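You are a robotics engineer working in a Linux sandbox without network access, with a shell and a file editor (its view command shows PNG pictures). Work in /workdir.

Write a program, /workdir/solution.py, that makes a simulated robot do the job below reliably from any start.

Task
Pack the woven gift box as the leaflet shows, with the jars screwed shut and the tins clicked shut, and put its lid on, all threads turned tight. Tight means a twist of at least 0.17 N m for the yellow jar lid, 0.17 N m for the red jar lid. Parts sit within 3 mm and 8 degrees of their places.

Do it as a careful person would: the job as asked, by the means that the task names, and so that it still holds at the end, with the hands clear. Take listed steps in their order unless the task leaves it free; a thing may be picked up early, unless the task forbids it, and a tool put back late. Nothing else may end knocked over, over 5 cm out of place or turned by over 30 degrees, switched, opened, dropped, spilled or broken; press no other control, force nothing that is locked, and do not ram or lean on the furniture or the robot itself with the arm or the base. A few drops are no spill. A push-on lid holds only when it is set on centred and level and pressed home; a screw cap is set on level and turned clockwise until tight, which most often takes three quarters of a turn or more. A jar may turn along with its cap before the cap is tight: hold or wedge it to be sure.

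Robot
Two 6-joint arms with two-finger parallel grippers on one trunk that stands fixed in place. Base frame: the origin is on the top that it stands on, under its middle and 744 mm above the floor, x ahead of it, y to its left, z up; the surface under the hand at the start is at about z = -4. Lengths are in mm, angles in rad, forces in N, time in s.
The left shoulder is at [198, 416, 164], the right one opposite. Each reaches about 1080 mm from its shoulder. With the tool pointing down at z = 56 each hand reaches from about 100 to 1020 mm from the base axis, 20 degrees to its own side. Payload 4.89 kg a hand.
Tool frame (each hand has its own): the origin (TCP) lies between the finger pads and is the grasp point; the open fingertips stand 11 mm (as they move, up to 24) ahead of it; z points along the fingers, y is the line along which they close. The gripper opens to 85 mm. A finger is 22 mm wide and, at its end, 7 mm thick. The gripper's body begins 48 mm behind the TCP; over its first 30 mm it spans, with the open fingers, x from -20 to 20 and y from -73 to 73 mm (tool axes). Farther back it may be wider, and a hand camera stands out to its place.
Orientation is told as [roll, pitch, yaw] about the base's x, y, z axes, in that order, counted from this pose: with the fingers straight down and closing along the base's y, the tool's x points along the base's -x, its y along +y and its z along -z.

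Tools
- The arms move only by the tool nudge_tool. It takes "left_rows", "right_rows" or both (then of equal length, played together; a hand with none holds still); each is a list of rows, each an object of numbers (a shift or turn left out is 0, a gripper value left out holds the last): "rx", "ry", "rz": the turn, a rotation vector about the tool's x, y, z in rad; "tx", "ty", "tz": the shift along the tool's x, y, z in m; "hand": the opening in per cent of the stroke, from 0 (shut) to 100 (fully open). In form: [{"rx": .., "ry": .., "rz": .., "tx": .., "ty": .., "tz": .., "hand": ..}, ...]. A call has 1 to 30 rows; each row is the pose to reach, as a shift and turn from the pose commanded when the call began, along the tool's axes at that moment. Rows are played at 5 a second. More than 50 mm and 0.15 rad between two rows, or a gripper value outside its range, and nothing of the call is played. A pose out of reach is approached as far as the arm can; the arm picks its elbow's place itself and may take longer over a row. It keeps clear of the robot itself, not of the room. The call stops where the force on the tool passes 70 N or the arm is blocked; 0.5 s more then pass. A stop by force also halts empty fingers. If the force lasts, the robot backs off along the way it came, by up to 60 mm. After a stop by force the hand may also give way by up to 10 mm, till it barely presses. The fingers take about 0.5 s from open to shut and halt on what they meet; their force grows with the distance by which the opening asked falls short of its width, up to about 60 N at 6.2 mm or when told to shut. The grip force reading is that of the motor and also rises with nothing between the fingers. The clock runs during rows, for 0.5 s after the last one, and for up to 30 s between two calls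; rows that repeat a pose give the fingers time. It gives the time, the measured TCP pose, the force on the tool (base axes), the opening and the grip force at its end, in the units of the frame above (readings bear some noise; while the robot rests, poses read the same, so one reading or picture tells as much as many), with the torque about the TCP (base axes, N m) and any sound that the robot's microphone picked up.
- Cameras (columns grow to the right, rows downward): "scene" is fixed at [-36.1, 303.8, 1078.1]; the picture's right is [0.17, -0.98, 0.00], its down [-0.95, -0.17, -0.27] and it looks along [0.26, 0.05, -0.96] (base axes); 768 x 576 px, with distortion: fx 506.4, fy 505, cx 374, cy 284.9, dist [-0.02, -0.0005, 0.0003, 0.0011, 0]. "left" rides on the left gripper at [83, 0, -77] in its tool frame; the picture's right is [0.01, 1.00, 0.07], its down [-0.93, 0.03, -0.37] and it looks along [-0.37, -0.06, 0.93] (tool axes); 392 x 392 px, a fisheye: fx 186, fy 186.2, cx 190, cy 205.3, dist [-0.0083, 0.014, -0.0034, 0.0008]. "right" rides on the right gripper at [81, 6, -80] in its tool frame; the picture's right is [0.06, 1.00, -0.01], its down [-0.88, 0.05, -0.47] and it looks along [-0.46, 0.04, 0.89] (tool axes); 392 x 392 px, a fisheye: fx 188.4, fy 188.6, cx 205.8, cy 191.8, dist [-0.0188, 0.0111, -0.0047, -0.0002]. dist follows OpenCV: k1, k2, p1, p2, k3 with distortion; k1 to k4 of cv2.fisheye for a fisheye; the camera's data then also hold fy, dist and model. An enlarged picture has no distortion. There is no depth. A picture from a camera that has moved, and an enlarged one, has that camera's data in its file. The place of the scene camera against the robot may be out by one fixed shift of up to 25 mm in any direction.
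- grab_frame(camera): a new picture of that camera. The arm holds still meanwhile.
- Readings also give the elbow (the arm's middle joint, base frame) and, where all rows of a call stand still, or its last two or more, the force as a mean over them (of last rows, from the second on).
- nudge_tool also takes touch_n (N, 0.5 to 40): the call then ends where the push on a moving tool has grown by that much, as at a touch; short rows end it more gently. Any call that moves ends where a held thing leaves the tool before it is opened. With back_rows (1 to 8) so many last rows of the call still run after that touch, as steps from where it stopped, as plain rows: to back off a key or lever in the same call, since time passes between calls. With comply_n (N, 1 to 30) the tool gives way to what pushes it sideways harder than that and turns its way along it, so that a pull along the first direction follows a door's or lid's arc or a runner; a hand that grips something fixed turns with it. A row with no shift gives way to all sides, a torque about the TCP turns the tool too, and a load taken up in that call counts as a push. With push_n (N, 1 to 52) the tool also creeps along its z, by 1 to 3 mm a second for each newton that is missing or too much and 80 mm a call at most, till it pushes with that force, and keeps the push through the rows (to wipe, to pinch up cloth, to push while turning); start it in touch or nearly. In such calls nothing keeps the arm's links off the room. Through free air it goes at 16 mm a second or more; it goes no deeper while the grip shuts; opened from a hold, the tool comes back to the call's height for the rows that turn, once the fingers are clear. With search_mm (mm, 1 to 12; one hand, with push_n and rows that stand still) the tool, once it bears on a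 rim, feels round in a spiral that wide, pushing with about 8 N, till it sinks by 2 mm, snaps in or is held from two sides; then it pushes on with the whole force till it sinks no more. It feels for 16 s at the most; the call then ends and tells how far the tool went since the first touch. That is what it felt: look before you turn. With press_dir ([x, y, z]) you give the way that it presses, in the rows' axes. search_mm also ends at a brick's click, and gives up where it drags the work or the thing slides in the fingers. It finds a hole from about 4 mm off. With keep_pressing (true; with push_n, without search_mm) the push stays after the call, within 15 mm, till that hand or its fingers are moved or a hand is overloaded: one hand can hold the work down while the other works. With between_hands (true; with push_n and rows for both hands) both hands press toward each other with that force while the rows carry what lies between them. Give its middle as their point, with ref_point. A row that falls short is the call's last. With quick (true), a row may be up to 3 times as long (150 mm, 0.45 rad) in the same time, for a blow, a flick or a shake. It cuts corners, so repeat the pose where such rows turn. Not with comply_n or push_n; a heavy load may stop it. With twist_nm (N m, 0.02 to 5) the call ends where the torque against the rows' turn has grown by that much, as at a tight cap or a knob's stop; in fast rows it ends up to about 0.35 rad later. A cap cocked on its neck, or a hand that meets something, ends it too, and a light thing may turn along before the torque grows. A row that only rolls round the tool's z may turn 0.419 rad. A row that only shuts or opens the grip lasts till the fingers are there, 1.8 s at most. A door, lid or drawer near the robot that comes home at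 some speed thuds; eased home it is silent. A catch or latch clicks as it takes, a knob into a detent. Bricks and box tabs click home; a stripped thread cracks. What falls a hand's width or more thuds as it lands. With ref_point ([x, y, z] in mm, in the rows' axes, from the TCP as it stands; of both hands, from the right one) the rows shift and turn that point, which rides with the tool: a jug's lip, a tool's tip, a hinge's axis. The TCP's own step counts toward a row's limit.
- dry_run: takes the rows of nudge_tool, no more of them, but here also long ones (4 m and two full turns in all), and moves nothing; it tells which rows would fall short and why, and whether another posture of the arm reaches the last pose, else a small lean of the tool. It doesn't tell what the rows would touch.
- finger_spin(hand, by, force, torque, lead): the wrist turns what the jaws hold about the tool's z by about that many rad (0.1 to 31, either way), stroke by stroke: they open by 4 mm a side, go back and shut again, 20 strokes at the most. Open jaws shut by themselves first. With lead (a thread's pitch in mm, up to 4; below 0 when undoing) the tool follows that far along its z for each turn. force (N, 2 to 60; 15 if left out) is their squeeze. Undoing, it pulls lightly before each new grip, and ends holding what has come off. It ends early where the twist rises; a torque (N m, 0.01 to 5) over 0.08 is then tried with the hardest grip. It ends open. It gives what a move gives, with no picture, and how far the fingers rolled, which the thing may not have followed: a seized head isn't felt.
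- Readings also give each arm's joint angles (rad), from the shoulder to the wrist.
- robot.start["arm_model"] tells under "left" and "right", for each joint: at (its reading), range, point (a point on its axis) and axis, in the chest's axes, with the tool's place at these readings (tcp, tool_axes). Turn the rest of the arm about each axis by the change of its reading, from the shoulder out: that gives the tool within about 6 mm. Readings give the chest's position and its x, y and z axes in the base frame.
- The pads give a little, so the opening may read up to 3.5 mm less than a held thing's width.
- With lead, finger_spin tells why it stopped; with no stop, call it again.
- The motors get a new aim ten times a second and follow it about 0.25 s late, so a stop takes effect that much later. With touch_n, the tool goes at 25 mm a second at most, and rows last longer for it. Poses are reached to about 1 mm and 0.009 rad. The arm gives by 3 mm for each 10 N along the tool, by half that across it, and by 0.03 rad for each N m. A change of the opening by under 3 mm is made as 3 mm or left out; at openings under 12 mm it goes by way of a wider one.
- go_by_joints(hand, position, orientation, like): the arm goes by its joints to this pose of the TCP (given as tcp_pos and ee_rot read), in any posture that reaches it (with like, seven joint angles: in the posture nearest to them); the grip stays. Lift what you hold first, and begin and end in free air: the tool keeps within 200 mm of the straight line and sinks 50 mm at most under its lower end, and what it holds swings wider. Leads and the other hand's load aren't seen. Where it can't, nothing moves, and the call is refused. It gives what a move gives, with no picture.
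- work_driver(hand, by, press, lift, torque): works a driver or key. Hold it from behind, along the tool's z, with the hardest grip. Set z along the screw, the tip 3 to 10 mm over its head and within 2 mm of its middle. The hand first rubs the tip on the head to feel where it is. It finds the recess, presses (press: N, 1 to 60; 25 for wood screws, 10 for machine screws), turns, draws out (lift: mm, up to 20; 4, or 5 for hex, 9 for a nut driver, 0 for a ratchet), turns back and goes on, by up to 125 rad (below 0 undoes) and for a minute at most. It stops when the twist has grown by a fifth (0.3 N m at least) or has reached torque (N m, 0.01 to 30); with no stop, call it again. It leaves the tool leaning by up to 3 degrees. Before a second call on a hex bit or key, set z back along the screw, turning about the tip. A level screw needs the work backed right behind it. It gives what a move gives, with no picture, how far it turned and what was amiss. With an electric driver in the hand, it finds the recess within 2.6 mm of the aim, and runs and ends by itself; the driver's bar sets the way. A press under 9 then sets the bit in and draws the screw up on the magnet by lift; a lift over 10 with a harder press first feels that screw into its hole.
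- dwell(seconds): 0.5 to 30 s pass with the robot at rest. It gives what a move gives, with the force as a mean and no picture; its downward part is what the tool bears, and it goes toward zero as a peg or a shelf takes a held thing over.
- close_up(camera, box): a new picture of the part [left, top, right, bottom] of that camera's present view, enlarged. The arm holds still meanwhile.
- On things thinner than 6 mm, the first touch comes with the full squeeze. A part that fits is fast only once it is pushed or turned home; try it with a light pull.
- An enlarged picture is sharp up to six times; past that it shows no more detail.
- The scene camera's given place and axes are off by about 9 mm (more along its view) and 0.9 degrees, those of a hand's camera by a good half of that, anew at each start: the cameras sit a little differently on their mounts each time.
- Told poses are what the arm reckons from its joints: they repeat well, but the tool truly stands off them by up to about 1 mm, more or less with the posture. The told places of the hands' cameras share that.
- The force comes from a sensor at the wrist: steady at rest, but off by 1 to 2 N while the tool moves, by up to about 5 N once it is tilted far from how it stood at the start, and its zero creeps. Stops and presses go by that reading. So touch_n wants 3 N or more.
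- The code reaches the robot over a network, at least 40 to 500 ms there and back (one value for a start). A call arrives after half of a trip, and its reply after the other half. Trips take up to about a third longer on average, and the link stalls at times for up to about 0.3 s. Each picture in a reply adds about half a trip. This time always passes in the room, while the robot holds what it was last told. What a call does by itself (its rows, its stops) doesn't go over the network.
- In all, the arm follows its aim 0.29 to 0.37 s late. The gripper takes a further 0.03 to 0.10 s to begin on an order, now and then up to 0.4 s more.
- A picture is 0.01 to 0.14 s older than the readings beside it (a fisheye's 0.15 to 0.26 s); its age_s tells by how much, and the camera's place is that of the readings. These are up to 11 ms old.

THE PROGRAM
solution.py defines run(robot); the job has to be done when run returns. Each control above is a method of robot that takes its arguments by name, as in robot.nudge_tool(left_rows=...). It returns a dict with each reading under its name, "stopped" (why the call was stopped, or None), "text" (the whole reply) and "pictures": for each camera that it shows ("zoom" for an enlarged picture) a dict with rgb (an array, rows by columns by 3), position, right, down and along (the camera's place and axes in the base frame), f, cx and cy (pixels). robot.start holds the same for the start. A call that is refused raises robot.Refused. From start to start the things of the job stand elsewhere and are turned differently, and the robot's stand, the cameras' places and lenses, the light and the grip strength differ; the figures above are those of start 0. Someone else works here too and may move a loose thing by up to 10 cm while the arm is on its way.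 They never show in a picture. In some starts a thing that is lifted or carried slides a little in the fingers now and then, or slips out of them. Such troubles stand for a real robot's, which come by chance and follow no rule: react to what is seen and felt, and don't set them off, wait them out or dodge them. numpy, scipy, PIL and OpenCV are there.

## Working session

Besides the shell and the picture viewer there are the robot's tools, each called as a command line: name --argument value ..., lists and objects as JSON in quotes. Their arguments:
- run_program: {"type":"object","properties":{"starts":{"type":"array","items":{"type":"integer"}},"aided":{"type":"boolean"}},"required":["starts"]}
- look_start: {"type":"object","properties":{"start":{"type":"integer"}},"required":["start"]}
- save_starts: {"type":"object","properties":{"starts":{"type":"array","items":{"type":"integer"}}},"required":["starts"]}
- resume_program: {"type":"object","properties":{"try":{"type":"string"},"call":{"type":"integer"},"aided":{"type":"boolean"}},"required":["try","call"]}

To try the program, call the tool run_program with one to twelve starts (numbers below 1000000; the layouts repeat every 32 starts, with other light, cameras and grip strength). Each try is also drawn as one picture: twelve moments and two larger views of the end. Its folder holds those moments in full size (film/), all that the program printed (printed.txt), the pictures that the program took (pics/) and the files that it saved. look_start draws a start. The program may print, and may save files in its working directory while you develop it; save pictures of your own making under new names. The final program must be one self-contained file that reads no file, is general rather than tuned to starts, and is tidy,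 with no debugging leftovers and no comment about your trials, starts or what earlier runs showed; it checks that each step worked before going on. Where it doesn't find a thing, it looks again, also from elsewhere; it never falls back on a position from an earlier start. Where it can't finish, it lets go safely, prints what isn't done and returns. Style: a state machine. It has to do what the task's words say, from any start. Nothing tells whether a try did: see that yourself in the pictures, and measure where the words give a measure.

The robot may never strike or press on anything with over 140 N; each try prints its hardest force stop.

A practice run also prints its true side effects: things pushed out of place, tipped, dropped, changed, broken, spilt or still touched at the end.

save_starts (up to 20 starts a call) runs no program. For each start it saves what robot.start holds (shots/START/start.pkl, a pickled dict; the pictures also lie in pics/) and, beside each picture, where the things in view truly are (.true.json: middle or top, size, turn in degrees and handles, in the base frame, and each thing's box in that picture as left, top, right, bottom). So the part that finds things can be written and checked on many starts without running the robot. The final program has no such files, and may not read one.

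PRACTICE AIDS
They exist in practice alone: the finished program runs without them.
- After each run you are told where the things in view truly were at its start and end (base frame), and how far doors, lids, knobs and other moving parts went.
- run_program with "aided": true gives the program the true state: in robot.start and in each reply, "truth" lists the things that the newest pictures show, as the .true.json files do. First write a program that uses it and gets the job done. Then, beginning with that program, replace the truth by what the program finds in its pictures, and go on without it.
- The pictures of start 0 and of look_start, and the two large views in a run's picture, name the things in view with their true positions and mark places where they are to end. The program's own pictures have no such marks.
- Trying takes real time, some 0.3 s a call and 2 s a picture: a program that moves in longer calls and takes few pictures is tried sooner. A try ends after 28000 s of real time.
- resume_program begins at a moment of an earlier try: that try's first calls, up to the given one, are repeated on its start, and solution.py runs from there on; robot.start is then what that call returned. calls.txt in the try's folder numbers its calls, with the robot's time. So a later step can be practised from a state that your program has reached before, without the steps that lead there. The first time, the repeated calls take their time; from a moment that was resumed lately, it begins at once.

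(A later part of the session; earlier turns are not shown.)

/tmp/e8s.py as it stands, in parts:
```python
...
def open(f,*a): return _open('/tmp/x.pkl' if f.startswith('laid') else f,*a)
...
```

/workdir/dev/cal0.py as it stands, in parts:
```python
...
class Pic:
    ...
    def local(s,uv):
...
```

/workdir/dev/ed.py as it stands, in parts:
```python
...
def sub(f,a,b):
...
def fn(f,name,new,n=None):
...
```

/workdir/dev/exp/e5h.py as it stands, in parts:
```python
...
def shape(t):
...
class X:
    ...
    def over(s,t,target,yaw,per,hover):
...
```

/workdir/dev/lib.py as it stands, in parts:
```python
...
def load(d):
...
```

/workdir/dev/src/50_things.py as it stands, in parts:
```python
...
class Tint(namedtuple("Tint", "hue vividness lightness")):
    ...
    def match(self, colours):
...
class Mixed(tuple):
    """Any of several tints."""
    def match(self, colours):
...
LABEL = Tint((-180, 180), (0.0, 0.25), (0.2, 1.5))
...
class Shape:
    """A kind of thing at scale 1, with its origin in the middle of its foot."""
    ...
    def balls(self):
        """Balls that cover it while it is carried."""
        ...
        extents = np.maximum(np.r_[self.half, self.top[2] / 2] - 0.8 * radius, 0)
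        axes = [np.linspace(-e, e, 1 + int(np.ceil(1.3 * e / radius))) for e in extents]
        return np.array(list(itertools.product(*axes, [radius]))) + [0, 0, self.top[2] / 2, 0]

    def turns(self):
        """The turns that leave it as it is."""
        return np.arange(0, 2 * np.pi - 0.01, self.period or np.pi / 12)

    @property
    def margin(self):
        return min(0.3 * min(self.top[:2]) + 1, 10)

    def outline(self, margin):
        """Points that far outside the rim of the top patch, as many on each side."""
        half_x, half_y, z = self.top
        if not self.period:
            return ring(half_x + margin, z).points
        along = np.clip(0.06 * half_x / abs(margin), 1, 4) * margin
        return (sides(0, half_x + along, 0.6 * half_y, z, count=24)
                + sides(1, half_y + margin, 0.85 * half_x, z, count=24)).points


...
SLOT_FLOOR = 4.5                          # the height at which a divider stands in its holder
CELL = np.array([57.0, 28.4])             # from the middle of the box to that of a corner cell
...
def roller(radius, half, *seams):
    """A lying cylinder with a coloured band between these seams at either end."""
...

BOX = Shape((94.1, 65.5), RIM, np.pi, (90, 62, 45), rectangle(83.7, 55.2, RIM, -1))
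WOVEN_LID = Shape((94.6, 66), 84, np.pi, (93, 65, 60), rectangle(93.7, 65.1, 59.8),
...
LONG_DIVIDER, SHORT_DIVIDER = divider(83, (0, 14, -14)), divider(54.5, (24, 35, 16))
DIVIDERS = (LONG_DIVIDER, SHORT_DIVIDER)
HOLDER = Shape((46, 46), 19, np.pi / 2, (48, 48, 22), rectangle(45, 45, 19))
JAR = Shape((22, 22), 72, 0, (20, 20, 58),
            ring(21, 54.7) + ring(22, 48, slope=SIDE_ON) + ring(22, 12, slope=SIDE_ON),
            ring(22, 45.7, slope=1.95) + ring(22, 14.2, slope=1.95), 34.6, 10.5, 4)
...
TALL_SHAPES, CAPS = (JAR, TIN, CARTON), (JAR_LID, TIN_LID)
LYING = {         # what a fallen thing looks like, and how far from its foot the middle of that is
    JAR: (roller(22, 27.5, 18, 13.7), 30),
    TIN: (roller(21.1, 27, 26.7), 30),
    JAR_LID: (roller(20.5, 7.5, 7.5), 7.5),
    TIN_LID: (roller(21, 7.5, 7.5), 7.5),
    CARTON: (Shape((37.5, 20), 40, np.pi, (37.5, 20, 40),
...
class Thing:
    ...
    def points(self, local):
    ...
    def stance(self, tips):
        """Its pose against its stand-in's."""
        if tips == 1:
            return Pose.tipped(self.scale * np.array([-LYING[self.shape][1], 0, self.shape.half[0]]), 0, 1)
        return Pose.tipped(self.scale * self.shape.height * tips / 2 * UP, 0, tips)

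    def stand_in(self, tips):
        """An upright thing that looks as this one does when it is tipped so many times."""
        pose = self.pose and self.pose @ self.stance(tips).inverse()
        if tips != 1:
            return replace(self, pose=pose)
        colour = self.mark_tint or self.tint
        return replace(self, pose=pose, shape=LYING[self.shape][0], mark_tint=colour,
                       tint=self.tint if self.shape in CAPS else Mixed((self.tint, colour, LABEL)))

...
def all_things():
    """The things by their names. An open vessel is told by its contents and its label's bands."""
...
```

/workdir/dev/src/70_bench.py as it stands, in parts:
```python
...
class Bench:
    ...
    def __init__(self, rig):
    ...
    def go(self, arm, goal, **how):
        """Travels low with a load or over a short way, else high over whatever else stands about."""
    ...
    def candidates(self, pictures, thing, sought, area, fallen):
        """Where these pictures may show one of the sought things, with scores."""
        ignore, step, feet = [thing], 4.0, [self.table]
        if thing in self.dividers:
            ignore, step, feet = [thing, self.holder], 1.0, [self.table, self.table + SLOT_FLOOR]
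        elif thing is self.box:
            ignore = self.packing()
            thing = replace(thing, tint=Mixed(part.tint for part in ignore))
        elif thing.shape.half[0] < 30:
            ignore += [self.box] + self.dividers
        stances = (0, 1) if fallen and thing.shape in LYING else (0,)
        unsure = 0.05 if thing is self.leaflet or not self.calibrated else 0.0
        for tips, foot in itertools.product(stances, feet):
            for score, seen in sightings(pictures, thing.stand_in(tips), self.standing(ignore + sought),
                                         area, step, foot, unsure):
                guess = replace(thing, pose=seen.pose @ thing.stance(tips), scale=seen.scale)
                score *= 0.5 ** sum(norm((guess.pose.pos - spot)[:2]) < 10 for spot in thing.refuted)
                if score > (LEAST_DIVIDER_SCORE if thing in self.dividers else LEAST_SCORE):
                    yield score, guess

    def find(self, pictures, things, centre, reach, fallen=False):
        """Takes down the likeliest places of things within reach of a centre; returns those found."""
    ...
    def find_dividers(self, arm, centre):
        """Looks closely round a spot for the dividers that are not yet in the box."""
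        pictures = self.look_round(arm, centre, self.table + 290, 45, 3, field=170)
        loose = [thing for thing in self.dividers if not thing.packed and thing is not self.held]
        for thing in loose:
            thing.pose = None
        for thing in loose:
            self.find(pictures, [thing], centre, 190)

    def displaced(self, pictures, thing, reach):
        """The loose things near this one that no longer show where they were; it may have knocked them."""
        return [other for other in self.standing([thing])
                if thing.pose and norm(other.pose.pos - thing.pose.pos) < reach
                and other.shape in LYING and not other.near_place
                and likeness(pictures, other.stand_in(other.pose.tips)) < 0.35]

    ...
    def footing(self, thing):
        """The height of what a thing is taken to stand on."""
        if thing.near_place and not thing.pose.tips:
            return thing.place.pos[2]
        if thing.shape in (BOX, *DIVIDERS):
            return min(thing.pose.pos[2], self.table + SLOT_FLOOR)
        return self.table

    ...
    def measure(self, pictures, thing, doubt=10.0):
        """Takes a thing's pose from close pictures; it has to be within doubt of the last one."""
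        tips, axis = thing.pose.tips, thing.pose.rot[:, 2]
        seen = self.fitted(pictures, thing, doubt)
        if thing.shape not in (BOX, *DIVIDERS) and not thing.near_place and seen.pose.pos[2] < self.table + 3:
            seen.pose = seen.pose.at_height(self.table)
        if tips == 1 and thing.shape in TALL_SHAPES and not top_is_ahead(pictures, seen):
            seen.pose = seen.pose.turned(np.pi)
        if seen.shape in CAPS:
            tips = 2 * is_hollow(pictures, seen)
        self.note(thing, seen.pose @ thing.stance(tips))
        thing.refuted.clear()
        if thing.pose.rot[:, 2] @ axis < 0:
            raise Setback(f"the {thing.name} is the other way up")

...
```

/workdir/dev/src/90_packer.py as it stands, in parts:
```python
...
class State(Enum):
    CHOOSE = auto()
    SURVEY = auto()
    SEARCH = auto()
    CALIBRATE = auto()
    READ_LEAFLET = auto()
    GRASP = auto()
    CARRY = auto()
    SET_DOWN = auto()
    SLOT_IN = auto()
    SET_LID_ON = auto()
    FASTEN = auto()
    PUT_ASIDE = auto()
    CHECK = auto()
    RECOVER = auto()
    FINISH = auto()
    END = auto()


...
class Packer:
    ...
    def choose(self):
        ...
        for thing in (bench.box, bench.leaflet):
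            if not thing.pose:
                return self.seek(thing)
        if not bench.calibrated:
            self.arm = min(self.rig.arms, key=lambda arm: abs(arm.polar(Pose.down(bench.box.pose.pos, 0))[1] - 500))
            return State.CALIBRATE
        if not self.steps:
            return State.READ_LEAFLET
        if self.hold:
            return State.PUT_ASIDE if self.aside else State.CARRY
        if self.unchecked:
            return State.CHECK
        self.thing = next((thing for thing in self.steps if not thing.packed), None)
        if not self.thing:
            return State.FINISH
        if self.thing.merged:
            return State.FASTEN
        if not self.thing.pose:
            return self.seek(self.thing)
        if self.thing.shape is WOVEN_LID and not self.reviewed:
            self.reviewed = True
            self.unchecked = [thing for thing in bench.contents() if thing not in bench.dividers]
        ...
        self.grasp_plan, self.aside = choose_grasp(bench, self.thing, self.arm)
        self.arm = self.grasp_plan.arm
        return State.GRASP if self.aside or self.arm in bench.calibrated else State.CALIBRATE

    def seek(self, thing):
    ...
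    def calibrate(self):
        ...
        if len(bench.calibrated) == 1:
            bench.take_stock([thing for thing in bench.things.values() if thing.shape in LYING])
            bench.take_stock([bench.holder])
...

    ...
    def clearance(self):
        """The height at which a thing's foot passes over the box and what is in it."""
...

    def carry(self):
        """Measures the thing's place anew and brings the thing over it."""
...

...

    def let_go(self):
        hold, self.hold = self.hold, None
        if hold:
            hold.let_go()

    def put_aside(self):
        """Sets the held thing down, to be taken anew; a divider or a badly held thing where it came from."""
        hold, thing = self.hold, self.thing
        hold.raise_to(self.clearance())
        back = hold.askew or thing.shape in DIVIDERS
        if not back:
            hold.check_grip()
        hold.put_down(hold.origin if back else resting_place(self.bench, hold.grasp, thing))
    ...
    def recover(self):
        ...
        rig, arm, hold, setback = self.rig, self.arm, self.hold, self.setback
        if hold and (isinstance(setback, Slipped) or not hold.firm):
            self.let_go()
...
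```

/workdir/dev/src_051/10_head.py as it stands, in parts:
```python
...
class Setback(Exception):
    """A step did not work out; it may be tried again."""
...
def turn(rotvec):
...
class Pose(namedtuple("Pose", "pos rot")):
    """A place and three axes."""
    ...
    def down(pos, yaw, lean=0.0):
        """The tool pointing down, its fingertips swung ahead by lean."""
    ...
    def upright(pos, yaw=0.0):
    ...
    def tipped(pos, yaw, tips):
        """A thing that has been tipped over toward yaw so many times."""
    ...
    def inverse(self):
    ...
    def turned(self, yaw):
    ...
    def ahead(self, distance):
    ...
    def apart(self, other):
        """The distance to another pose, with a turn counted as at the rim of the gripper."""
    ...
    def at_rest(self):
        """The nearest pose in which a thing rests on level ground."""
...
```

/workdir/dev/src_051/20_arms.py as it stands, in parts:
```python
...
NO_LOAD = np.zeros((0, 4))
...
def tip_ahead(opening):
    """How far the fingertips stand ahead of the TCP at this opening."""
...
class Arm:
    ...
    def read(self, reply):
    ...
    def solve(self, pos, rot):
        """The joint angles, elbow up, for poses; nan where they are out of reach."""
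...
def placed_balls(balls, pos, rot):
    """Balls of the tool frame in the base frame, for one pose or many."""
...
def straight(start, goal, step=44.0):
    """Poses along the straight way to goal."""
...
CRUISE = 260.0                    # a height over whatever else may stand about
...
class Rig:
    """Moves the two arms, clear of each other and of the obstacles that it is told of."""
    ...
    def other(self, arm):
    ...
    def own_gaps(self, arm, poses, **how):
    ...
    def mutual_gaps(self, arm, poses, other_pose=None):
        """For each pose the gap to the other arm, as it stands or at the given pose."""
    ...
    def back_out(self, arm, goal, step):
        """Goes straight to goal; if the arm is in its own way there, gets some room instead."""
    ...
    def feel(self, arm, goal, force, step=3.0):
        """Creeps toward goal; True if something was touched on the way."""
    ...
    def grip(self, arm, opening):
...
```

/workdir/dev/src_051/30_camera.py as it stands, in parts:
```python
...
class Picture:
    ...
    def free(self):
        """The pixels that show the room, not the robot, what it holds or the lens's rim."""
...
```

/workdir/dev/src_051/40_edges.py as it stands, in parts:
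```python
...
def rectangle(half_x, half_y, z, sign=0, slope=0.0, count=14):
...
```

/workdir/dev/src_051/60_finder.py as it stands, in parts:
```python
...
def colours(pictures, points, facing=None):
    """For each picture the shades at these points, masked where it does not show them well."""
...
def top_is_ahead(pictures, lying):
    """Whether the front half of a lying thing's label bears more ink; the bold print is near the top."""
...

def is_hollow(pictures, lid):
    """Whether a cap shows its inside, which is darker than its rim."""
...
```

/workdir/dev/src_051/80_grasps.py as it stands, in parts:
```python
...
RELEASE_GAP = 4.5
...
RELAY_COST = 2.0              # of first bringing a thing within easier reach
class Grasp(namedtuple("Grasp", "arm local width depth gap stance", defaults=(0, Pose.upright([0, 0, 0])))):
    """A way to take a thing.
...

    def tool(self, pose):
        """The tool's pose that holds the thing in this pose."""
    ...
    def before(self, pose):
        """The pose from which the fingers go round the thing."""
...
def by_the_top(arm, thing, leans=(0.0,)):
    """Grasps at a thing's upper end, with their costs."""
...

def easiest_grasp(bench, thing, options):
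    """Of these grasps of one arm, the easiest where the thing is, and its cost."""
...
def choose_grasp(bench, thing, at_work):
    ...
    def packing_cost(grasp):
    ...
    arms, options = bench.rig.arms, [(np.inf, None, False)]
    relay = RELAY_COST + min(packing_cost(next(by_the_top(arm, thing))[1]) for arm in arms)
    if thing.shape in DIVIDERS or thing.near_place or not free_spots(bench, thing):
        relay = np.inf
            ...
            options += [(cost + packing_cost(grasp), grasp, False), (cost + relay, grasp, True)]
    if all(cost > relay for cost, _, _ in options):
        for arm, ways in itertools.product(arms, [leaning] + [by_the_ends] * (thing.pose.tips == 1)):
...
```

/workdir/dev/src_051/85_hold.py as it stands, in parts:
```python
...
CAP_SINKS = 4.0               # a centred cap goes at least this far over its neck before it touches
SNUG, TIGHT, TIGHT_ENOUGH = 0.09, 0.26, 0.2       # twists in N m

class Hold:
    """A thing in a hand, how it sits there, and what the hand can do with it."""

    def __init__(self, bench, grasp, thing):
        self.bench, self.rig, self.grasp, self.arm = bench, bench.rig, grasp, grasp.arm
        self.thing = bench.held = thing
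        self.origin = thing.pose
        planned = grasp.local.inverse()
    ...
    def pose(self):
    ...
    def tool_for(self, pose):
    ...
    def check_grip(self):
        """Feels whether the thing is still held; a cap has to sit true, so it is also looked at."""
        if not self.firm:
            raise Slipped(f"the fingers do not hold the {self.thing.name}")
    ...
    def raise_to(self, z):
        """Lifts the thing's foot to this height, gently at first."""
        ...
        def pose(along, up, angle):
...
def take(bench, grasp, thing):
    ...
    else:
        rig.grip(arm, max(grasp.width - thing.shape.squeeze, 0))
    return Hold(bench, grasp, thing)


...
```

View /tmp/t.png

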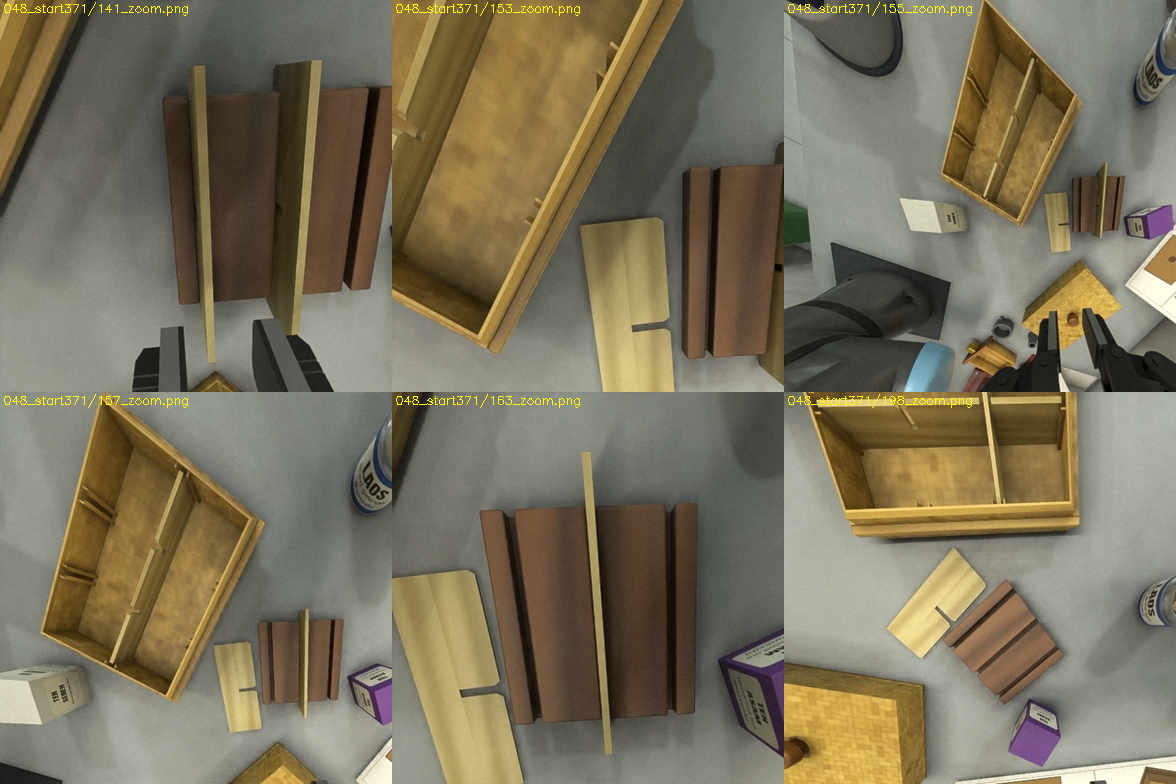

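```bash
cd /workdir && python3 - <<'E'
exec(open('dev/ed.py').read())
# shapes
sub('50_things.py','''BOX = Shape((94.1''','''def plate(half):
    """A divider that lies flat, its top toward x."""
    return Shape((21, half), 3, np.pi, (21, half, 3), rectangle(21, half, 3, count=24))


BOX = Shape((94.1''')
sub('50_things.py','''DIVIDERS = (LONG_DIVIDER, SHORT_DIVIDER)
''','''DIVIDERS = (LONG_DIVIDER, SHORT_DIVIDER)
NOTCHES = np.array([(x if end else -x, end * CELL[0] / 2, 1.5)      # of either divider, as it lies flat
                    for x in range(5, 18) for end in (-1, 0, 1)])
''')
sub('50_things.py','''    JAR: (roller(22, 27.5, 18, 13.7), 30),
''','''    LONG_DIVIDER: (plate(83), 21),
    SHORT_DIVIDER: (plate(54.5), 21),
    JAR: (roller(22, 27.5, 18, 13.7), 30),
''')
sub('50_things.py','''            return Pose.tipped(self.scale * np.array([-LYING[self.shape][1], 0, self.shape.half[0]]), 0, 1)
''','''            foot = self.scale * np.array([-LYING[self.shape][1], 0, self.shape.half[1]])
            return Pose.tipped(foot, 0, 1) @ Pose.upright([0, 0, 0], np.pi / 2 * (self.shape in DIVIDERS))
''')
sub('50_things.py','''tint=self.tint if self.shape in CAPS else Mixed((self.tint, colour, LABEL)))''','''tint=Mixed((self.tint, colour, LABEL)) if self.shape in TALL_SHAPES else self.tint)''')
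sub('50_things.py','''    @property
    def width(self):''','''    @property
    def flat(self):
        """Whether it is a divider that has fallen over."""
        return self.shape in DIVIDERS and self.pose.tips == 1

    @property
    def width(self):''')
# finder
sub('60_finder.py','''def is_hollow(''','''def notches_agree(pictures, lying):
    """Whether a flat divider shows less wood where its notches should be than across from there."""
    here, across = (lying.tint.match(colours(pictures, lying.points(NOTCHES * [side, 1, 1]))
                                     .compressed().reshape(-1, 3)).mean() for side in (1, -1))
    return bool(here < across)


def is_hollow(''')
# bench
sub('70_bench.py','''        ignore, step, feet = [thing], 4.0, [self.table]
        if thing in self.dividers:
            ignore, step, feet = [thing, self.holder], 1.0, [self.table, self.table + SLOT_FLOOR]
''','''        ignore, step, stances = [thing], 4.0, [(0, 0.0)] + [(1, 0.0)] * (fallen and thing.shape in LYING)
        if thing in self.dividers:
            ignore, step = [thing, self.holder], 1.0
            stances += [(0, SLOT_FLOOR), (1, HOLDER.height * thing.scale)]
''')
sub('70_bench.py','''        stances = (0, 1) if fallen and thing.shape in LYING else (0,)
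''','')
sub('70_bench.py','''        for tips, foot in itertools.product(stances, feet):
''','''        for tips, rise in stances:
''')
sub('70_bench.py','area, step, foot, unsure):','area, step, self.table + rise, unsure):')
sub('70_bench.py','self.find(pictures, [thing], centre, 190)','self.find(pictures, [thing], centre, 190, True)')
sub('70_bench.py','and other.shape in LYING and not','and other.shape in TALL_SHAPES + CAPS and not')
sub('90_packer.py','if thing.shape in LYING])','if thing.shape in TALL_SHAPES + CAPS])')
sub('70_bench.py','''        if thing.shape in (BOX, *DIVIDERS):
            return min(''','''        if thing.flat:
            return thing.stand_in(1).pose.pos[2]
        if thing.shape in (BOX, *DIVIDERS):
            return min(''')
sub('70_bench.py','''        if thing.shape not in (BOX, *DIVIDERS) and not thing.near_place and''','''        if seen.shape not in (BOX, *DIVIDERS) and not thing.near_place and''')
sub('70_bench.py','''        if tips == 1 and thing.shape in TALL_SHAPES and not top_is_ahead(pictures, seen):
            seen.pose = seen.pose.turned(np.pi)
''','''        right_way_round = notches_agree if thing.flat else top_is_ahead
        if tips == 1 and thing.shape not in CAPS and not right_way_round(pictures, seen):
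            seen.pose = seen.pose.turned(np.pi)
''')
# grasps
sub('80_grasps.py','''def easiest_grasp(''','''def by_the_edges(arm, thing):
    """Grasps across one end of a divider that lies flat; they leave the other end free."""
    stance, (half, thickness) = thing.stance(1), np.multiply(thing.shape.half, (1, 2)) * thing.scale
    for yaw, end, inset in itertools.product((np.pi / 2, -np.pi / 2), (1, -1), (15, 8)):
        tool = Pose.down([0, end * (half - inset), 0], yaw).ahead(-tip_ahead(thing.shape.height * thing.scale))
        yield 3 / inset, Grasp(arm, stance.inverse() @ tool, thing.shape.height * thing.scale, thickness, stance=stance)


def easiest_grasp(''')
sub('80_grasps.py','''    if all(cost > relay for cost, _, _ in options):''','''    for arm in arms if thing.flat else []:
        cost, grasp = easiest_grasp(bench, thing, by_the_edges(arm, thing))
        options.append((cost + min(usual[bench.rig.other(arm)], 3 * RELAY_COST), grasp, False))
    if all(cost > relay for cost, _, _ in options):''')
sub('80_grasps.py','''    relay = RELAY_COST + min(packing_cost(next(by_the_top(arm, thing))[1]) for arm in arms)
''','''    usual = {arm: packing_cost(next(by_the_top(arm, thing))[1]) for arm in arms}
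    relay = RELAY_COST + min(usual.values())
''')
# hold
fn('85_hold.py','let_go','''
    def let_go(self):
        self.thing.pose, self.bench.held = self.pose.at_rest(), None
        self.draw_off()

    def draw_off(self):
        """Opens only a little, so that the thing stays put, and draws the fingers off it."""
        self.arm.load = NO_LOAD
        gap = self.grasp.gap if self.askew else RELEASE_GAP
        self.rig.grip(self.arm, max(self.arm.opening, self.grasp.width, 9) + gap)
        self.rig.back_out(self.arm, self.arm.aim.ahead(-self.grasp.depth - 25), 8)
''')
sub('85_hold.py','''        rig.grip(arm, max(grasp.width - thing.shape.squeeze, 0))
    return Hold(bench, grasp, thing)
''','''        rig.grip(arm, max(grasp.width - (EDGE_SQUEEZE if thing.flat else thing.shape.squeeze), 0))
    return Hold(bench, grasp, thing)


def take_over(bench, giver):
    """Holds a divider out between the arms, and closes the other hand on its faces."""
    rig, thing, arm = bench.rig, giver.thing, bench.rig.other(giver.arm)
    grasp = max((grasp._replace(gap=24) for _, grasp in by_the_top(arm, thing)),
                key=lambda grasp: abs(grasp.local.pos[0] - giver.grasp.local.pos[0]) + grasp.depth)
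    meeting = Pose(MEETING, turn([arm.mirror * np.pi / 4, 0, 0]))
    offer = min((giver.tool_for(meeting @ Pose.upright([0, 0, 0], yaw)) for yaw in thing.shape.turns()),
                key=lambda tool: tool.rot[2, 2])
    waiting = grasp.before(offer @ giver.grip).ahead(-70)
    bench.go(giver.arm, offer)
    bench.go(arm, waiting, opening=grasp.opening)
    giver.check_grip()
    if giver.arm.pose.apart(offer) < 6 and not rig.feel(arm, grasp.tool(giver.pose), 6, 4):
        rig.grip(arm, 0)
        if grasp.holds:
            thing.pose = giver.pose
            return Hold(bench, grasp, thing, giver.origin)
    rig.grip(arm, grasp.opening)
    rig.back_out(arm, waiting, 15)
    raise Setback(f"the {arm.side} hand did not get hold of the {thing.name}")
''')
sub('85_hold.py','''    def __init__(self, bench, grasp, thing):''','''    def __init__(self, bench, grasp, thing, origin=None):''')
sub('85_hold.py','self.origin = thing.pose','self.origin = origin or thing.pose')
sub('85_hold.py','''    @property
    def firm(self):
        """Whether the fingers press on something as wide as the thing."""
        width = self.grasp.width
        return max(width - 4, 1.0) < self.arm.opening < width + 1.8 and self.arm.squeeze > 1

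''','')
sub('85_hold.py','if not self.firm:','if not self.grasp.holds:')
sub('90_packer.py','not hold.firm','not hold.grasp.holds')
sub('80_grasps.py','''    def tool(self, pose):''','''    @property
    def holds(self):
        """Whether the fingers now press on something of this width."""
        return max(self.width - 4, 1.0) < self.arm.opening < self.width + 1.8 and self.arm.squeeze > 1

    def tool(self, pose):''')
sub('85_hold.py','''SNUG, TIGHT,''','''EDGE_SQUEEZE = 3.0            # on a divider that is held edge to edge
MEETING = np.array([320.0, 0.0, CRUISE])          # where the two hands can face each other
SNUG, TIGHT,''')
# packer
sub('90_packer.py','''    CARRY = auto()
''','''    HAND_OVER = auto()
    CARRY = auto()
''')
sub('90_packer.py','''        if self.hold:
            return State.PUT_ASIDE if self.aside else State.CARRY
''','''        if self.hold and self.aside:
            return State.PUT_ASIDE
        if self.hold:
            return State.HAND_OVER if self.hold.grasp.stance.tips else State.CARRY
''')
sub('90_packer.py','''        self.arm = self.grasp_plan.arm
        return State.GRASP if self.aside or self.arm in bench.calibrated else State.CALIBRATE
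''','''        needed = self.rig.arms if self.thing.flat else [] if self.aside else [self.grasp_plan.arm]
        unready = [arm for arm in needed if arm not in bench.calibrated]
        self.arm = (unready + [self.grasp_plan.arm])[0]
        return State.CALIBRATE if unready else State.GRASP
''')
sub('90_packer.py','''    def carry(self):''','''    def hand_over(self):
        """Passes a divider that was picked up flat to the other hand, which can hold it upright."""
        giver = self.hold
        giver.raise_to(self.clearance())
        self.hold = take_over(self.bench, giver)
        self.arm = self.hold.arm
        giver.draw_off()
        return State.CARRY

    def carry(self):''')
E
dev/build.sh; grep -n "firm" dev/*.py dev/exp/h.py | head; cat dev/p2.py; wc -l dev/sim.py
```

```text
2588 solution.py
dev/solution_035.py:1988:    def firm(self):
dev/solution_035.py:2017:        if not self.firm:
dev/solution_035.py:2466:        if hold and (isinstance(setback, Slipped) or not hold.firm):
dev/solution_037.py:1996:    def firm(self):
dev/solution_037.py:2025:        if not self.firm:
dev/solution_037.py:2474:        if hold and (isinstance(setback, Slipped) or not hold.firm):
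dev/solution_048.py:1991:    def firm(self):
dev/solution_048.py:2020:        if not self.firm:
dev/solution_048.py:2475:        if hold and (isinstance(setback, Slipped) or not hold.firm):
"planning only: a thing falls, rolls till it meets something; can it be taken?"
import sys; __name__='x'; exec(open('/workdir/dev/sim.py').read()); __name__='__main__'
def fall(r,w,mean):
    def gap(pose):
        balls=placed_balls(w.shape.balls()*w.scale,*pose)
        if not w.shape.period:
            R=w.shape.half[0]; pts=np.vstack([ring(R if z<58 else R-4,z,count=16).points for z in np.linspace(0,w.shape.height,6)]); balls=np.c_[pose.to_base(pts*w.scale),np.zeros(len(pts))]
        return min([(min(x.gaps(balls).min() for x in o.blocks),o.name) for o in r.W.values() if o is not w]+[((norm((balls[:,:3]-c)[:,:2])-R).min(),'base') for c,R in [(a.base,75) for a in r.rig.arms]+[(np.zeros(3),54)]])
    home=w.pose
    for _ in range(200):
        a=r.rng.uniform(0,7); pose=Pose.upright(home.pos+r.rng.uniform(0,70)*heading(a),a+np.pi*(r.rng.random()<.3))@w.stance(1)
        if gap(pose)[0]>0: break
    d=heading(a+np.pi/2*r.rng.choice([-1,1]))
    for _ in range(int(min(r.rng.exponential(mean),250)/2)):
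        if gap(pose.shifted(2*d))[0]<0: break
        pose=pose.shifted(2*d)
    w.pose=pose; return gap(pose)
def test(seed):
    r=Sim(seed,0); out=Counter()
    with contextlib.redirect_stdout(io.StringIO()):
        p=Packer(r); st=State.SURVEY
        while not p.steps: st=getattr(p,st.name.lower())()
    b=p.bench; r.rng=np.random.default_rng(seed)
    for t in p.steps:
        w=r.W[t.name]
        if t.shape in LYING:
            near=fall(r,w,0.1 if t.shape is CARTON else 60); t.pose=w.pose; k='tall' if t.shape in TALL_SHAPES else 'cap'
            try:
                g,_=choose_grasp(b,t,p.arm); resting_place(b,g,t); out[k+' %d'%g.stance.tips+' ends'*int(abs(g.local.rot[2,1])>.9)]+=1
            except Setback as e:
                out[k+' FAIL']+=1; print(seed,t.name,'spot' if 'spot' in str(e) else '',t.summit[:2].round().astype(int),'%.0f %s'%near,end=' | ',flush=True)
        w.pose=t.pose=t.place
    return out
from multiprocessing import Pool
with Pool(2,maxtasksperchild=1) as pool: print('\n',sum(pool.map(test,eval(sys.argv[1]),1),Counter()))
164 dev/sim.py
```

```bash
cd /workdir && python3 - <<'E'
exec(open('dev/ed.py').read())
sub('90_packer.py','back = hold.askew or thing.shape in DIVIDERS\n','back = hold.askew or (thing.shape in DIVIDERS and hold.origin.tips == hold.grasp.stance.tips)\n')
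E
dev/build.sh; cut -c1-260 dev/sim.py
```

```text
2588 solution.py
"""kinematic stand-in: python3 dev/sim.py SEEDS [trouble] [exp files]   (seed%32 = layout)"""
import os; os.environ['OMP_NUM_THREADS']=os.environ['OPENBLAS_NUM_THREADS']='1'
exec(open('/workdir/dev/lib.py').read())
import io,contextlib,traceback
from layouts import things as layout
WRIST_GIVE=0.0
class Sim:
    class Refused(Exception): pass
    def __init__(s,seed,trouble):
        global S; S=s; n=seed%32; s.rng=np.random.default_rng(seed); s.trouble=trouble; s.clock=0; s.calls=0; s.notes=[]
        s.start=pickle.load(open(f'/workdir/shots/{n}/start.pkl','rb')); s.start.pop('truth',None)
        s.rig=Rig(s); T=layout(n); N={t['name']:t for t in T}; sc=tscale(T)
        N['first short divider'],N['second short divider']=sh=[t for t in T if t['name']=='short divider']
        s.W=W=all_things()
        for k,t in W.items():
            if k not in('leaflet','divider holder'): t.pose=tpose(N[k] if k in N else N[TN[k]])
            t.scale=sc
        s.table=W['box'].pose.pos[2]; L=[t for t in T if t['name']=='leaflet' and abs(t['centre'][1]-W['box'].pose.pos[1])<350]
        if L: l=L[0]; k=l['size'][0]/420; p=tpose(l); W['leaflet'].pose=Pose(p.to_base([101*k,-74*k,0]),p.rot); W['leaflet'].scale=k
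        else: W['leaflet'].pose=Pose.upright([570,W['box'].pose.pos[1]-40,s.table],-np.pi/2)
        W['divider holder'].pose=min((tpose(t) for t in sh),key=lambda p:norm(p.pos-W['long divider'].pose.pos)).at_height(s.table)
        s.held={a:None for a in s.rig.arms}; s.target=None; s.refuse=s.rng.uniform(-3,17); s.hits={}
        s.bench=NS(leaflet=W['leaflet'],table=s.table,standing=lambda ig:[t for t in W.values() if t not in ig])
        s.rig.obstacles=lambda ig:Bench.obstacles(s.bench,ig)
    def note(s,m): s.notes.append(m); print('   SIM',m)
    def reply(s,**k):
        r=dict(stopped=None,clock=round(s.clock)); s.calls+=1; s.clock+=0.8
        if s.calls>4000: raise RuntimeError('too many calls')
        for a in s.rig.arms:
            for key,v in dict(tcp_pos=a.pose.pos,ee_rot=Rotation.from_matrix(a.pose.rot@FINGERS_DOWN).as_euler('xyz'),grip_width=a.opening,gripper_force=30*bool(s.held[a]),contact_force=a.force,ft_torque=np.zeros(3)).items(): r[a.side+'_'+key]=v
            r[a.side+'_joint angles']=np.insert(a.joints,2,0)
        return dict(r,**k)
    def grab_frame(s,camera): return {'pictures':s.start['pictures']}
    def close_up(s,camera,box):
        if min(box[2]-box[0],box[3]-box[1])<8: raise s.Refused('box')
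        return {'pictures':{'zoom':s.start['pictures'][camera]}}
    def go_by_joints(s,hand,position,orientation,like):
        a=s.rig.arms[hand=='right']; a.aim=a.pose=Pose(np.array(position),Rotation.from_euler('xyz',orientation).as_matrix()@FINGERS_DOWN); a.joints=a.solve(*a.pose); return s.reply()
    def low(s,t):
        if t.shape.period: return t.points(t.shape.corners())[:,2].min()
        return t.points(np.vstack([ring(t.shape.half[0],z).points for z in(0,t.shape.height)]))[:,2].min()
    def inbox(s,t): return (np.abs(s.W['box'].pose.to_local(t.pose.pos)[:2])<[85,55]).all()
    def vessel(s,t): return next((v for v in s.W.values() if v.shape in(JAR,TIN) and norm((v.pose.pos-t.pose.pos)[:2])<4),None) if t.shape in(JAR_LID,TIN_LID) else None
    def support(s,t):
        if s.vessel(t): return s.vessel(t).pose.pos[2]+61*t.scale
        return s.table+t.scale*((LEDGE if t.shape is WOVEN_LID else FLOOR) if s.inbox(t) else 5*(t.shape in DIVIDERS))
    def scatter(s,t,tips,lo,hi):
        for _ in range(200):
            a=s.rng.uniform(0,7); pos=at_height(t.pose.pos+s.rng.uniform(lo,hi)*heading(a),s.table+t.scale*(0,t.shape.half[0],t.shape.height)[tips])
            g=replace(t,pose=Pose.tipped(pos,s.rng.uniform(0,7) if tips else t.pose.bearing,tips)); balls=placed_balls(t.shape.balls()*t.scale,*g.pose)
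            if all(b.gaps(balls).min()>(0 if tips else 12) for b in s.rig.obstacles([t])[1:]) and norm(pos[:2])>130 and pos[0]>-45 and all(norm((pos-x.base)[:2])>150 for x in s.rig.arms): t.pose=g.pose; return
    def nudge_tool(s,left_rows=None,right_rows=None,touch_n=None,push_n=None,twist_nm=None):
        a=s.rig.arms[right_rows is not None]; rows=left_rows or right_rows; start=a.aim; last=start; stop=None; heard=None
        P=[Pose(start.to_base([1000*r[k] for k in('tx','ty','tz')]),start.rot@turn([r[k] for k in('rx','ry','rz')])) for r in rows]
        assert 1<=len(rows)<=30
        for p in P:
            if norm(p.pos-last.pos)>50 or norm(turn_vector(last.rot.T@p.rot))>0.15: raise s.Refused('step too long')
            last=p
        gaps=np.minimum(s.rig.each_gap(a,P,ignore=list(s.W.values()))[:,1:3].min(1),s.rig.mutual_gaps(a,P)); g0=min(s.rig.each_gap(a,[a.pose],ignore=list(s.W.values()))[0,1:3].min(),s.rig.mutual_gaps(a,[a.pose])[0]); done=[]
        for p,r,g in zip(P,rows,gaps):
            if g<min(s.refuse,g0-0.5): a.aim=a.pose; s.note('refused'); break
            a.aim=p; a.pose=p; a.force=np.zeros(3); h=s.held[a]; depth=0
            if 'hand' in r:
                w=r['hand']*.85
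                if h and w>a.opening+2:
                    t=h[0]; s.held[a]=h=None; fall=s.low(t)-s.support(t); off=50*norm(t.pose.rot[:,2]-t.pose.at_rest().rot[:,2])
                    if fall>4 or off>6: s.note('DROPPED %s %.0f mm, askew %.2f'%(t.name,fall,off/50))
                    t.pose=t.pose.at_rest(); t.pose=t.pose.shifted((s.support(t)-s.low(t))*UP); v=s.vessel(t)
                    if v: v.shape=SHUT_JAR if v.shape is JAR else SHUT_TIN; t.pose=t.pose.shifted([5000,0,0])
                if not h:
                    if s.target and w<s.target[1]<=a.opening and s.target[0].blocks[-1].gaps(np.c_[p.to_base([[x,0,tip_ahead(w)-2] for x in(-9,0,9)]),np.zeros(3)]).min()<1:
                        s.held[a]=h=[s.target[0],p.inverse()@s.target[0].pose,s.target[0].pose,s.rng.random()<s.trouble]; w=s.target[1]
                    a.opening=w
            if h:
                t=h[0]; t.pose=p@h[1]; depth=s.support(t)-s.low(t)
                if h[3] and t.pose.pos[2]>h[2].pos[2]+15:
                    s.held[a]=None; t.pose=h[2]; a.opening-=3; stop='the held thing left the tool'
                    if not s.inbox(t) and t.shape.half[0]<30: s.scatter(t,int(s.rng.random()<.7)*(2 if t.shape in CAPS else 1),10,90)
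                    s.note('slip %s tips %d'%(t.name,t.pose.tips)); break
            else:
                for v in s.W.values():
                    if v.shape in(SHUT_JAR,SHUT_TIN) and norm((v.pose.pos-p.pos)[:2])<5 and a.opening<v.width-5: depth=v.summit[2]+tip_ahead(a.opening)-p.pos[2]
            if depth>0 or push_n: a.pose=p.shifted(depth*UP); a.force=UP*depth/0.3
            if push_n: a.force=UP*push_n; a.aim=a.pose.ahead(0.4*push_n); heard='snap' if push_n>30 else None
            done.append(a.pose); s.clock+=0.2
            if touch_n and a.force[2]>touch_n: stop='touch'; a.aim=a.pose; a.force=0*UP; break
            if a.force[2]>70: stop='force'; a.aim=a.pose; a.force=0*UP; s.note('FORCE STOP'); break
            if twist_nm and push_n>30 and len(done)>3: stop='the torque grew'; a.aim=a.pose; a.force=0*UP; break
        a.joints=a.solve(*a.pose); assert not np.isnan(a.joints[0])
        if done:
            pos,rot=stacked(done); h=s.held[a]; balls=np.concatenate([placed_balls(hand_balls(a.opening),pos,rot),a.link_balls(a.solve(pos,rot),2)],1)
            for t in s.W.values():
                if s.target and t is s.target[0] or t.shape in(SHUT_JAR,SHUT_TIN) and norm((t.pose.pos-a.pose.pos)[:2])<5: continue
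                g=min(b.gaps(balls).min() for b in t.blocks) if t.shape is not BOX and not (t.shape in DIVIDERS and s.inbox(t)) else 0
                if h and not s.inbox(h[0]) and h[0].shape not in DIVIDERS: g=min(g,2+min(b.gaps(placed_balls(placed_balls(h[0].shape.balls()*t.scale,*h[1]),pos,rot)).min() for b in t.blocks))
                if g<-2.5 and not (s.target and s.vessel(s.target[0]) is t): s.hits[t.name+' at '+(s.target[0].name if s.target else '')+' in '+'<'.join(f.name for f in traceback.extract_stack()[-4:-10:-1] if f.name not in('arrive','go','g'))+(' hand' if min(b
            if (balls[...,2]-balls[...,3]).min()<s.table-2: s.hits['table at '+s.target[0].name]=round((balls[...,2]-balls[...,3]).min()-s.table)
        return s.reply(stopped=stop,heard=heard)
def calibrate(*a): pass
_Ground=Ground
class Ground:
    STEP=8.0
    def __init__(s,pictures,z):
        s.points=grid(WORK_AREA,8.0,z); b=np.concatenate([s.points+8*UP,np.ones_like(s.points[...,:1])*10],-1)
        s.bare=np.all([k.gaps(b)>0 for k in S.rig.obstacles([])[1:]]+[norm((s.points-a.base)[...,:2])>100 for a in S.rig.arms]+[norm(s.points[...,:2])>80,s.points[...,0]>0,np.abs(s.points[...,1]-S.W['box'].pose.pos[1]-100)<450],0)
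    def balance(s,p): return p
def truth_of(thing):
    t=S.W[thing.name]
    if thing.shape.period and thing.pose and not t.pose.tips: return min((t.pose.turned(a) for a in t.shape.turns()),key=thing.pose.apart)
    return t.pose
Bench.displaced=lambda *a:[]
def candidates(self,pictures,thing,sought,area,*a,**k):
    p=truth_of(thing)
    return [(0.5,replace(thing,pose=p,scale=S.W[thing.name].scale))] if ((p.pos[:2]>area[0])&(p.pos[:2]<area[1])).all() else []
Bench.candidates=candidates
def fit_edges(pictures,edges,pose,scale,*a,**k):
    return Fit(truth_of(P.bench.box),S.W['box'].scale,1,1) if edges is BOX.edges else Fit(pose,scale,1,1)
def measure(self,pictures,thing,doubt=10.0):
    p=truth_of(thing)
    if norm(p.pos-thing.pose.pos)>doubt+4 or p.tips!=thing.pose.tips: raise Missing(thing)
    self.note(thing,p if thing.shape.period or p.tips==1 else thing.pose._replace(pos=p.pos)); thing.refuted.clear()
Bench.measure=measure
is_covered=lambda *a:True
Hold.seen_shift=lambda self:np.zeros(3)
def slot_in(self,target): return self.lower(target)
Hold.slot_in=slot_in
_rl=Bench.read_leaflet
def read_leaflet(self,arm):
    try: _rl(self,arm)
    except Setback as e:
        if 'could not be read' not in str(e): raise
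    c=[(-1,-1),(1,-1),(-1,1),(1,1)]; S.rng.shuffle(c); return dict(zip(('yellow','red','green','blue','purple','white'),c+[(0,-1),(0,1)]))
Bench.read_leaflet=read_leaflet
_take=take
def take(bench,grasp,thing):
    t=S.W[thing.name]; S.target=(t,grasp.width)
    if S.rng.random()<S.trouble and not S.inbox(t) and t.shape not in DIVIDERS and not t.pose.tips: S.scatter(t,0,40,100); S.note('moved '+t.name)
    if grasp.local.lean>.1: S.notes.append('lean '+t.name)
    return _take(bench,grasp,thing)
_init=Packer.__init__
def init(self,robot):
    global P; P=self; _init(self,robot)
Packer.__init__=init
for _s in State:
    def w(name,f):
        def g(self):
            if name!='choose': print(name,self.thing and self.thing.name,self.arm.side,self.arm.pose.pos.round(),'aside'*bool(self.aside))
            if name=='put_aside': S.notes.append('aside '+self.thing.name)
            return f(self)
        setattr(Packer,name,g)
    if _s is not State.END: w(_s.name.lower(),getattr(Packer,_s.name.lower()))
def one(seed,trouble):
    o=io.StringIO(); t0=time.time(); r=Sim(seed,trouble)
    with contextlib.redirect_stdout(o):
        try: globals().get('main',run)(r)
        except Exception: print('CRASH: '+traceback.format_exc(limit=-2))
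    txt=o.getvalue(); os.makedirs('/tmp/sim',exist_ok=True); open(f'/tmp/sim/{seed}.txt','w').write(txt)
    sb=Counter(l[:70] for l in txt.split('\n') if l.split(':')[0].isupper() and ':' in l and 'SIM' not in l and 'last seen' not in l and 'slipped' not in l)
    bad='packed and' not in txt or r.hits or sb or any(n[0].isupper() for n in r.notes)
    print(seed,'OK' if 'packed and' in txt else 'FAIL',round(r.clock),'cpu',round(time.time()-t0),*((dict(Counter(r.notes)),r.hits or '',dict(sb) or '',txt[txt.find('CRASH'):] if 'CRASH' in txt else '') if bad or os.environ.get('V') else ()),flush=True,end='\n
if __name__=='__main__':
    for f in sys.argv[3:]: exec(open(f).read())
    from multiprocessing import Pool
    with Pool(2,maxtasksperchild=1) as pool: pool.starmap(one,[(s,float(sys.argv[2])) for s in eval(sys.argv[1])],1)
```

```bash
cd /workdir && cat > dev/p3.py <<'E'
import sys,pickle; sys.path.insert(0,'/workdir'); from solution import *
from types import SimpleNamespace as NS
np.set_printoptions(precision=2,suppress=True,linewidth=200)
rig=Rig(NS(start=pickle.load(open('shots/0/start.pkl','rb')))); T=all_things()
for name in('first short divider','long divider'):
  t=T[name]; t.scale=.93; t.pose=t.stance(1)
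  for ga in rig.arms:
    arm=rig.other(ga)
    for c,g in list(by_the_edges(ga,t))[::2]:
        grasp=max((q._replace(gap=24) for _,q in by_the_top(arm,t)),key=lambda q:abs(q.local.pos[0]-g.local.pos[0])+q.depth)
        meeting=Pose(MEETING,turn([arm.mirror*np.pi/4,0,0]))
        pose=min((meeting@Pose.upright([0,0,0],y) for y in t.shape.turns()),key=lambda p:g.tool(p).rot[2,2]); offer=g.tool(pose)
        ga.opening=g.width; arm.opening=grasp.opening; w=grasp.before(pose).ahead(-70); ga.load=NO_LOAD
        m=rig.mutual_gaps(arm,straight(w,grasp.tool(pose),10),offer).min(); ga.load=placed_balls(t.shape.balls()*t.scale,*g.local.inverse())
        print(name[:5],ga.side,'x %.0f %.0f'%(g.local.pos[0],grasp.local.pos[0]),offer.rot[:,2],offer.rot[0,0].round(),ga.solve(*offer),'| taker',grasp.tool(pose).rot[0,0].round(),arm.solve(*grasp.tool(pose)),'wait ok',np.isfinite(arm.solve(*w)[0]),'gap %.0f wait %.0f'%(m,rig.mutual_gaps(arm,[w],offer)[0]),rig.own_gaps(arm,[w]).round()); ga.load=NO_LOAD
E
python3 dev/p3.py; sed -n 1,75p dev/src/30_camera.py
```

```text
first left x 36 -35 [ 0.   -0.71 -0.71] -1.0 [ 0.34 -0.23  2.19  2.29  0.84  0.47] | taker 1.0 [ 0.32 -0.46  2.32  2.16  0.83 -2.7 ] wait ok False gap -inf wait -inf [-inf]
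first left x -36 35 [ 0.   -0.71 -0.71] -1.0 [ 0.42 -0.37  2.3   2.32  0.87  0.57] | taker -1.0 [ 0.26 -0.3   2.21  2.16  0.82  0.35] wait ok True gap 39 wait 80 [171.]
first left x 36 -35 [ 0.   -0.71 -0.71] 1.0 [ 0.34 -0.23  2.19  2.29  0.84 -2.67] | taker 1.0 [ 0.32 -0.46  2.32  2.16  0.83 -2.7 ] wait ok False gap -inf wait -inf [-inf]
first left x -36 35 [ 0.   -0.71 -0.71] 1.0 [ 0.42 -0.37  2.3   2.32  0.87 -2.57] | taker -1.0 [ 0.26 -0.3   2.21  2.16  0.82  0.35] wait ok True gap 39 wait 80 [171.]
first right x 36 -35 [-0.    0.71 -0.71] 1.0 [ 0.42 -0.37  2.3   2.32  0.87 -2.57] | taker -1.0 [ 0.26 -0.3   2.21  2.16  0.82  0.35] wait ok True gap 39 wait 80 [171.]
first right x -36 35 [-0.    0.71 -0.71] 1.0 [ 0.34 -0.23  2.19  2.29  0.84 -2.67] | taker 1.0 [ 0.32 -0.46  2.32  2.16  0.83 -2.7 ] wait ok False gap -inf wait -inf [-inf]
first right x 36 -35 [-0.    0.71 -0.71] -1.0 [ 0.42 -0.37  2.3   2.32  0.87  0.57] | taker -1.0 [ 0.26 -0.3   2.21  2.16  0.82  0.35] wait ok True gap 39 wait 80 [171.]
first right x -36 35 [-0.    0.71 -0.71] -1.0 [ 0.34 -0.23  2.19  2.29  0.84  0.47] | taker 1.0 [ 0.32 -0.46  2.32  2.16  0.83 -2.7 ] wait ok False gap -inf wait -inf [-inf]
long  left x 62 -14 [ 0.   -0.71 -0.71] -1.0 [ 0.32 -0.17  2.14  2.28  0.83  0.44] | taker -1.0 [ 0.3  -0.42  2.29  2.16  0.83  0.41] wait ok True gap 44 wait 83 [171.]
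long  left x -62 14 [ 0.   -0.71 -0.71] -1.0 [ 0.46 -0.42  2.34  2.34  0.88  0.61] | taker -1.0 [ 0.27 -0.35  2.25  2.16  0.82  0.38] wait ok True gap 44 wait 83 [171.]
long  left x 62 -14 [ 0.   -0.71 -0.71] 1.0 [ 0.32 -0.17  2.14  2.28  0.83 -2.7 ] | taker -1.0 [ 0.3  -0.42  2.29  2.16  0.83  0.41] wait ok True gap 44 wait 83 [171.]
long  left x -62 14 [ 0.   -0.71 -0.71] 1.0 [ 0.46 -0.42  2.34  2.34  0.88 -2.53] | taker -1.0 [ 0.27 -0.35  2.25  2.16  0.82  0.38] wait ok True gap 44 wait 83 [171.]
long  right x 62 -14 [-0.    0.71 -0.71] 1.0 [ 0.46 -0.42  2.34  2.34  0.88 -2.53] | taker 1.0 [ 0.27 -0.35  2.25  2.16  0.82 -2.77] wait ok False gap -inf wait -inf [-inf]
long  right x -62 14 [-0.    0.71 -0.71] 1.0 [ 0.32 -0.17  2.14  2.28  0.83 -2.7 ] | taker 1.0 [ 0.3  -0.42  2.29  2.16  0.83 -2.73] wait ok False gap -inf wait -inf [-inf]
long  right x 62 -14 [-0.    0.71 -0.71] -1.0 [ 0.46 -0.42  2.34  2.34  0.88  0.61] | taker 1.0 [ 0.27 -0.35  2.25  2.16  0.82 -2.77] wait ok False gap -inf wait -inf [-inf]
long  right x -62 14 [-0.    0.71 -0.71] -1.0 [ 0.32 -0.17  2.14  2.28  0.83  0.44] | taker 1.0 [ 0.3  -0.42  2.29  2.16  0.83 -2.73] wait ok False gap -inf wait -inf [-inf]
# ---------------------------------------------------------------- cameras

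class Picture:
    """A picture of a hand's camera, with its lens and its place."""

    def __init__(self, data, camera, robot_balls):
        self.rgb = np.asarray(data["rgb"])
        self.camera = camera
        self.focal = np.array([data["f"], data.get("fy", data["f"])])
        self.centre = np.array([data["cx"], data["cy"]]) - 0.4
        self.fisheye = np.asarray(data["dist"]) if data.get("model") == "fisheye" else None
        axes = np.array([data["right"], data["down"], data["along"]]).T
        self.told = Pose(np.array(data["position"], float), Rotation.from_matrix(axes).as_matrix())
        self.robot_balls = robot_balls
        self.cast = np.zeros(3, np.float32)

    @property
    def pose(self):
        fix = self.camera.correction
        return Pose(self.told.to_base(fix.pos), self.told.rot @ fix.rot)

    def bent(self, angle):
        return angle * np.polyval(np.r_[self.fisheye[::-1], 1], angle ** 2)

    def project_local(self, local):
        if self.fisheye is None:
            flat = local[..., :2] / np.maximum(local[..., 2:], 1e-3)
        else:
            angle = np.minimum(np.arctan2(norm(local[..., :2]), local[..., 2]), 1.5)
            flat = unit(local[..., :2]) * self.bent(angle)[..., None]
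        return flat * self.focal + self.centre

    def project(self, points):
        return self.project_local(self.pose.to_local(points))

    def directions(self, pixels):
        """The rays through pixels, in the camera's axes."""
        flat = (pixels - self.centre) / self.focal
        if self.fisheye is None:
            return unit(np.concatenate([flat, np.ones_like(flat[..., :1])], -1))
        angles = np.linspace(0, 1.5, 300)
        angle = np.interp(norm(flat), self.bent(angles), angles)[..., None]
        return np.concatenate([unit(flat) * np.sin(angle), np.cos(angle)], -1)

    @cached_property
    def shades(self):
        """Brightness and two colour axes, as logarithms, so that steps don't depend on the light."""
        axes = np.array([[1, 1, 1], [2.4, -2.4, 0], [1.2, 1.2, -2.4]], np.float32) / 3
        return np.log(self.rgb.astype(np.float32) + 20) @ axes.T

    @cached_property
    def free(self):
        """The pixels that show the room, not the robot, what it holds or the lens's rim."""
        height, width = self.rgb.shape[:2]
        rays = self.directions(np.stack(np.meshgrid(np.arange(1.5, width, 4),
                                                    np.arange(1.5, height, 4)), -1))
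        centres = self.pose.to_local(self.robot_balls[:, :3])
        sines = (self.robot_balls[:, 3] + 2) / norm(centres)
        outside = sines < 0.75
        hidden = (rays @ unit(centres[outside]).T > np.sqrt(1 - sines[outside] ** 2)).any(-1)
        if self.fisheye is not None:
            hidden |= rays[..., 2] < np.cos(1.02)
        return cv2.resize((~hidden).astype(np.float32), (width, height))

    @staticmethod
    def pick(image, pixels):
        """The image's values at these pixels; zero outside it."""
        flat = np.clip(pixels, -9, 9000).reshape(-1, pixels.shape[-2], 2).astype(np.float32)
        values = cv2.remap(image, flat, None, cv2.INTER_LINEAR)
        return values.reshape(pixels.shape[:-1] + image.shape[2:])

    def shows(self, pixels):
        return self.pick(self.free, pixels) > 0.99
```

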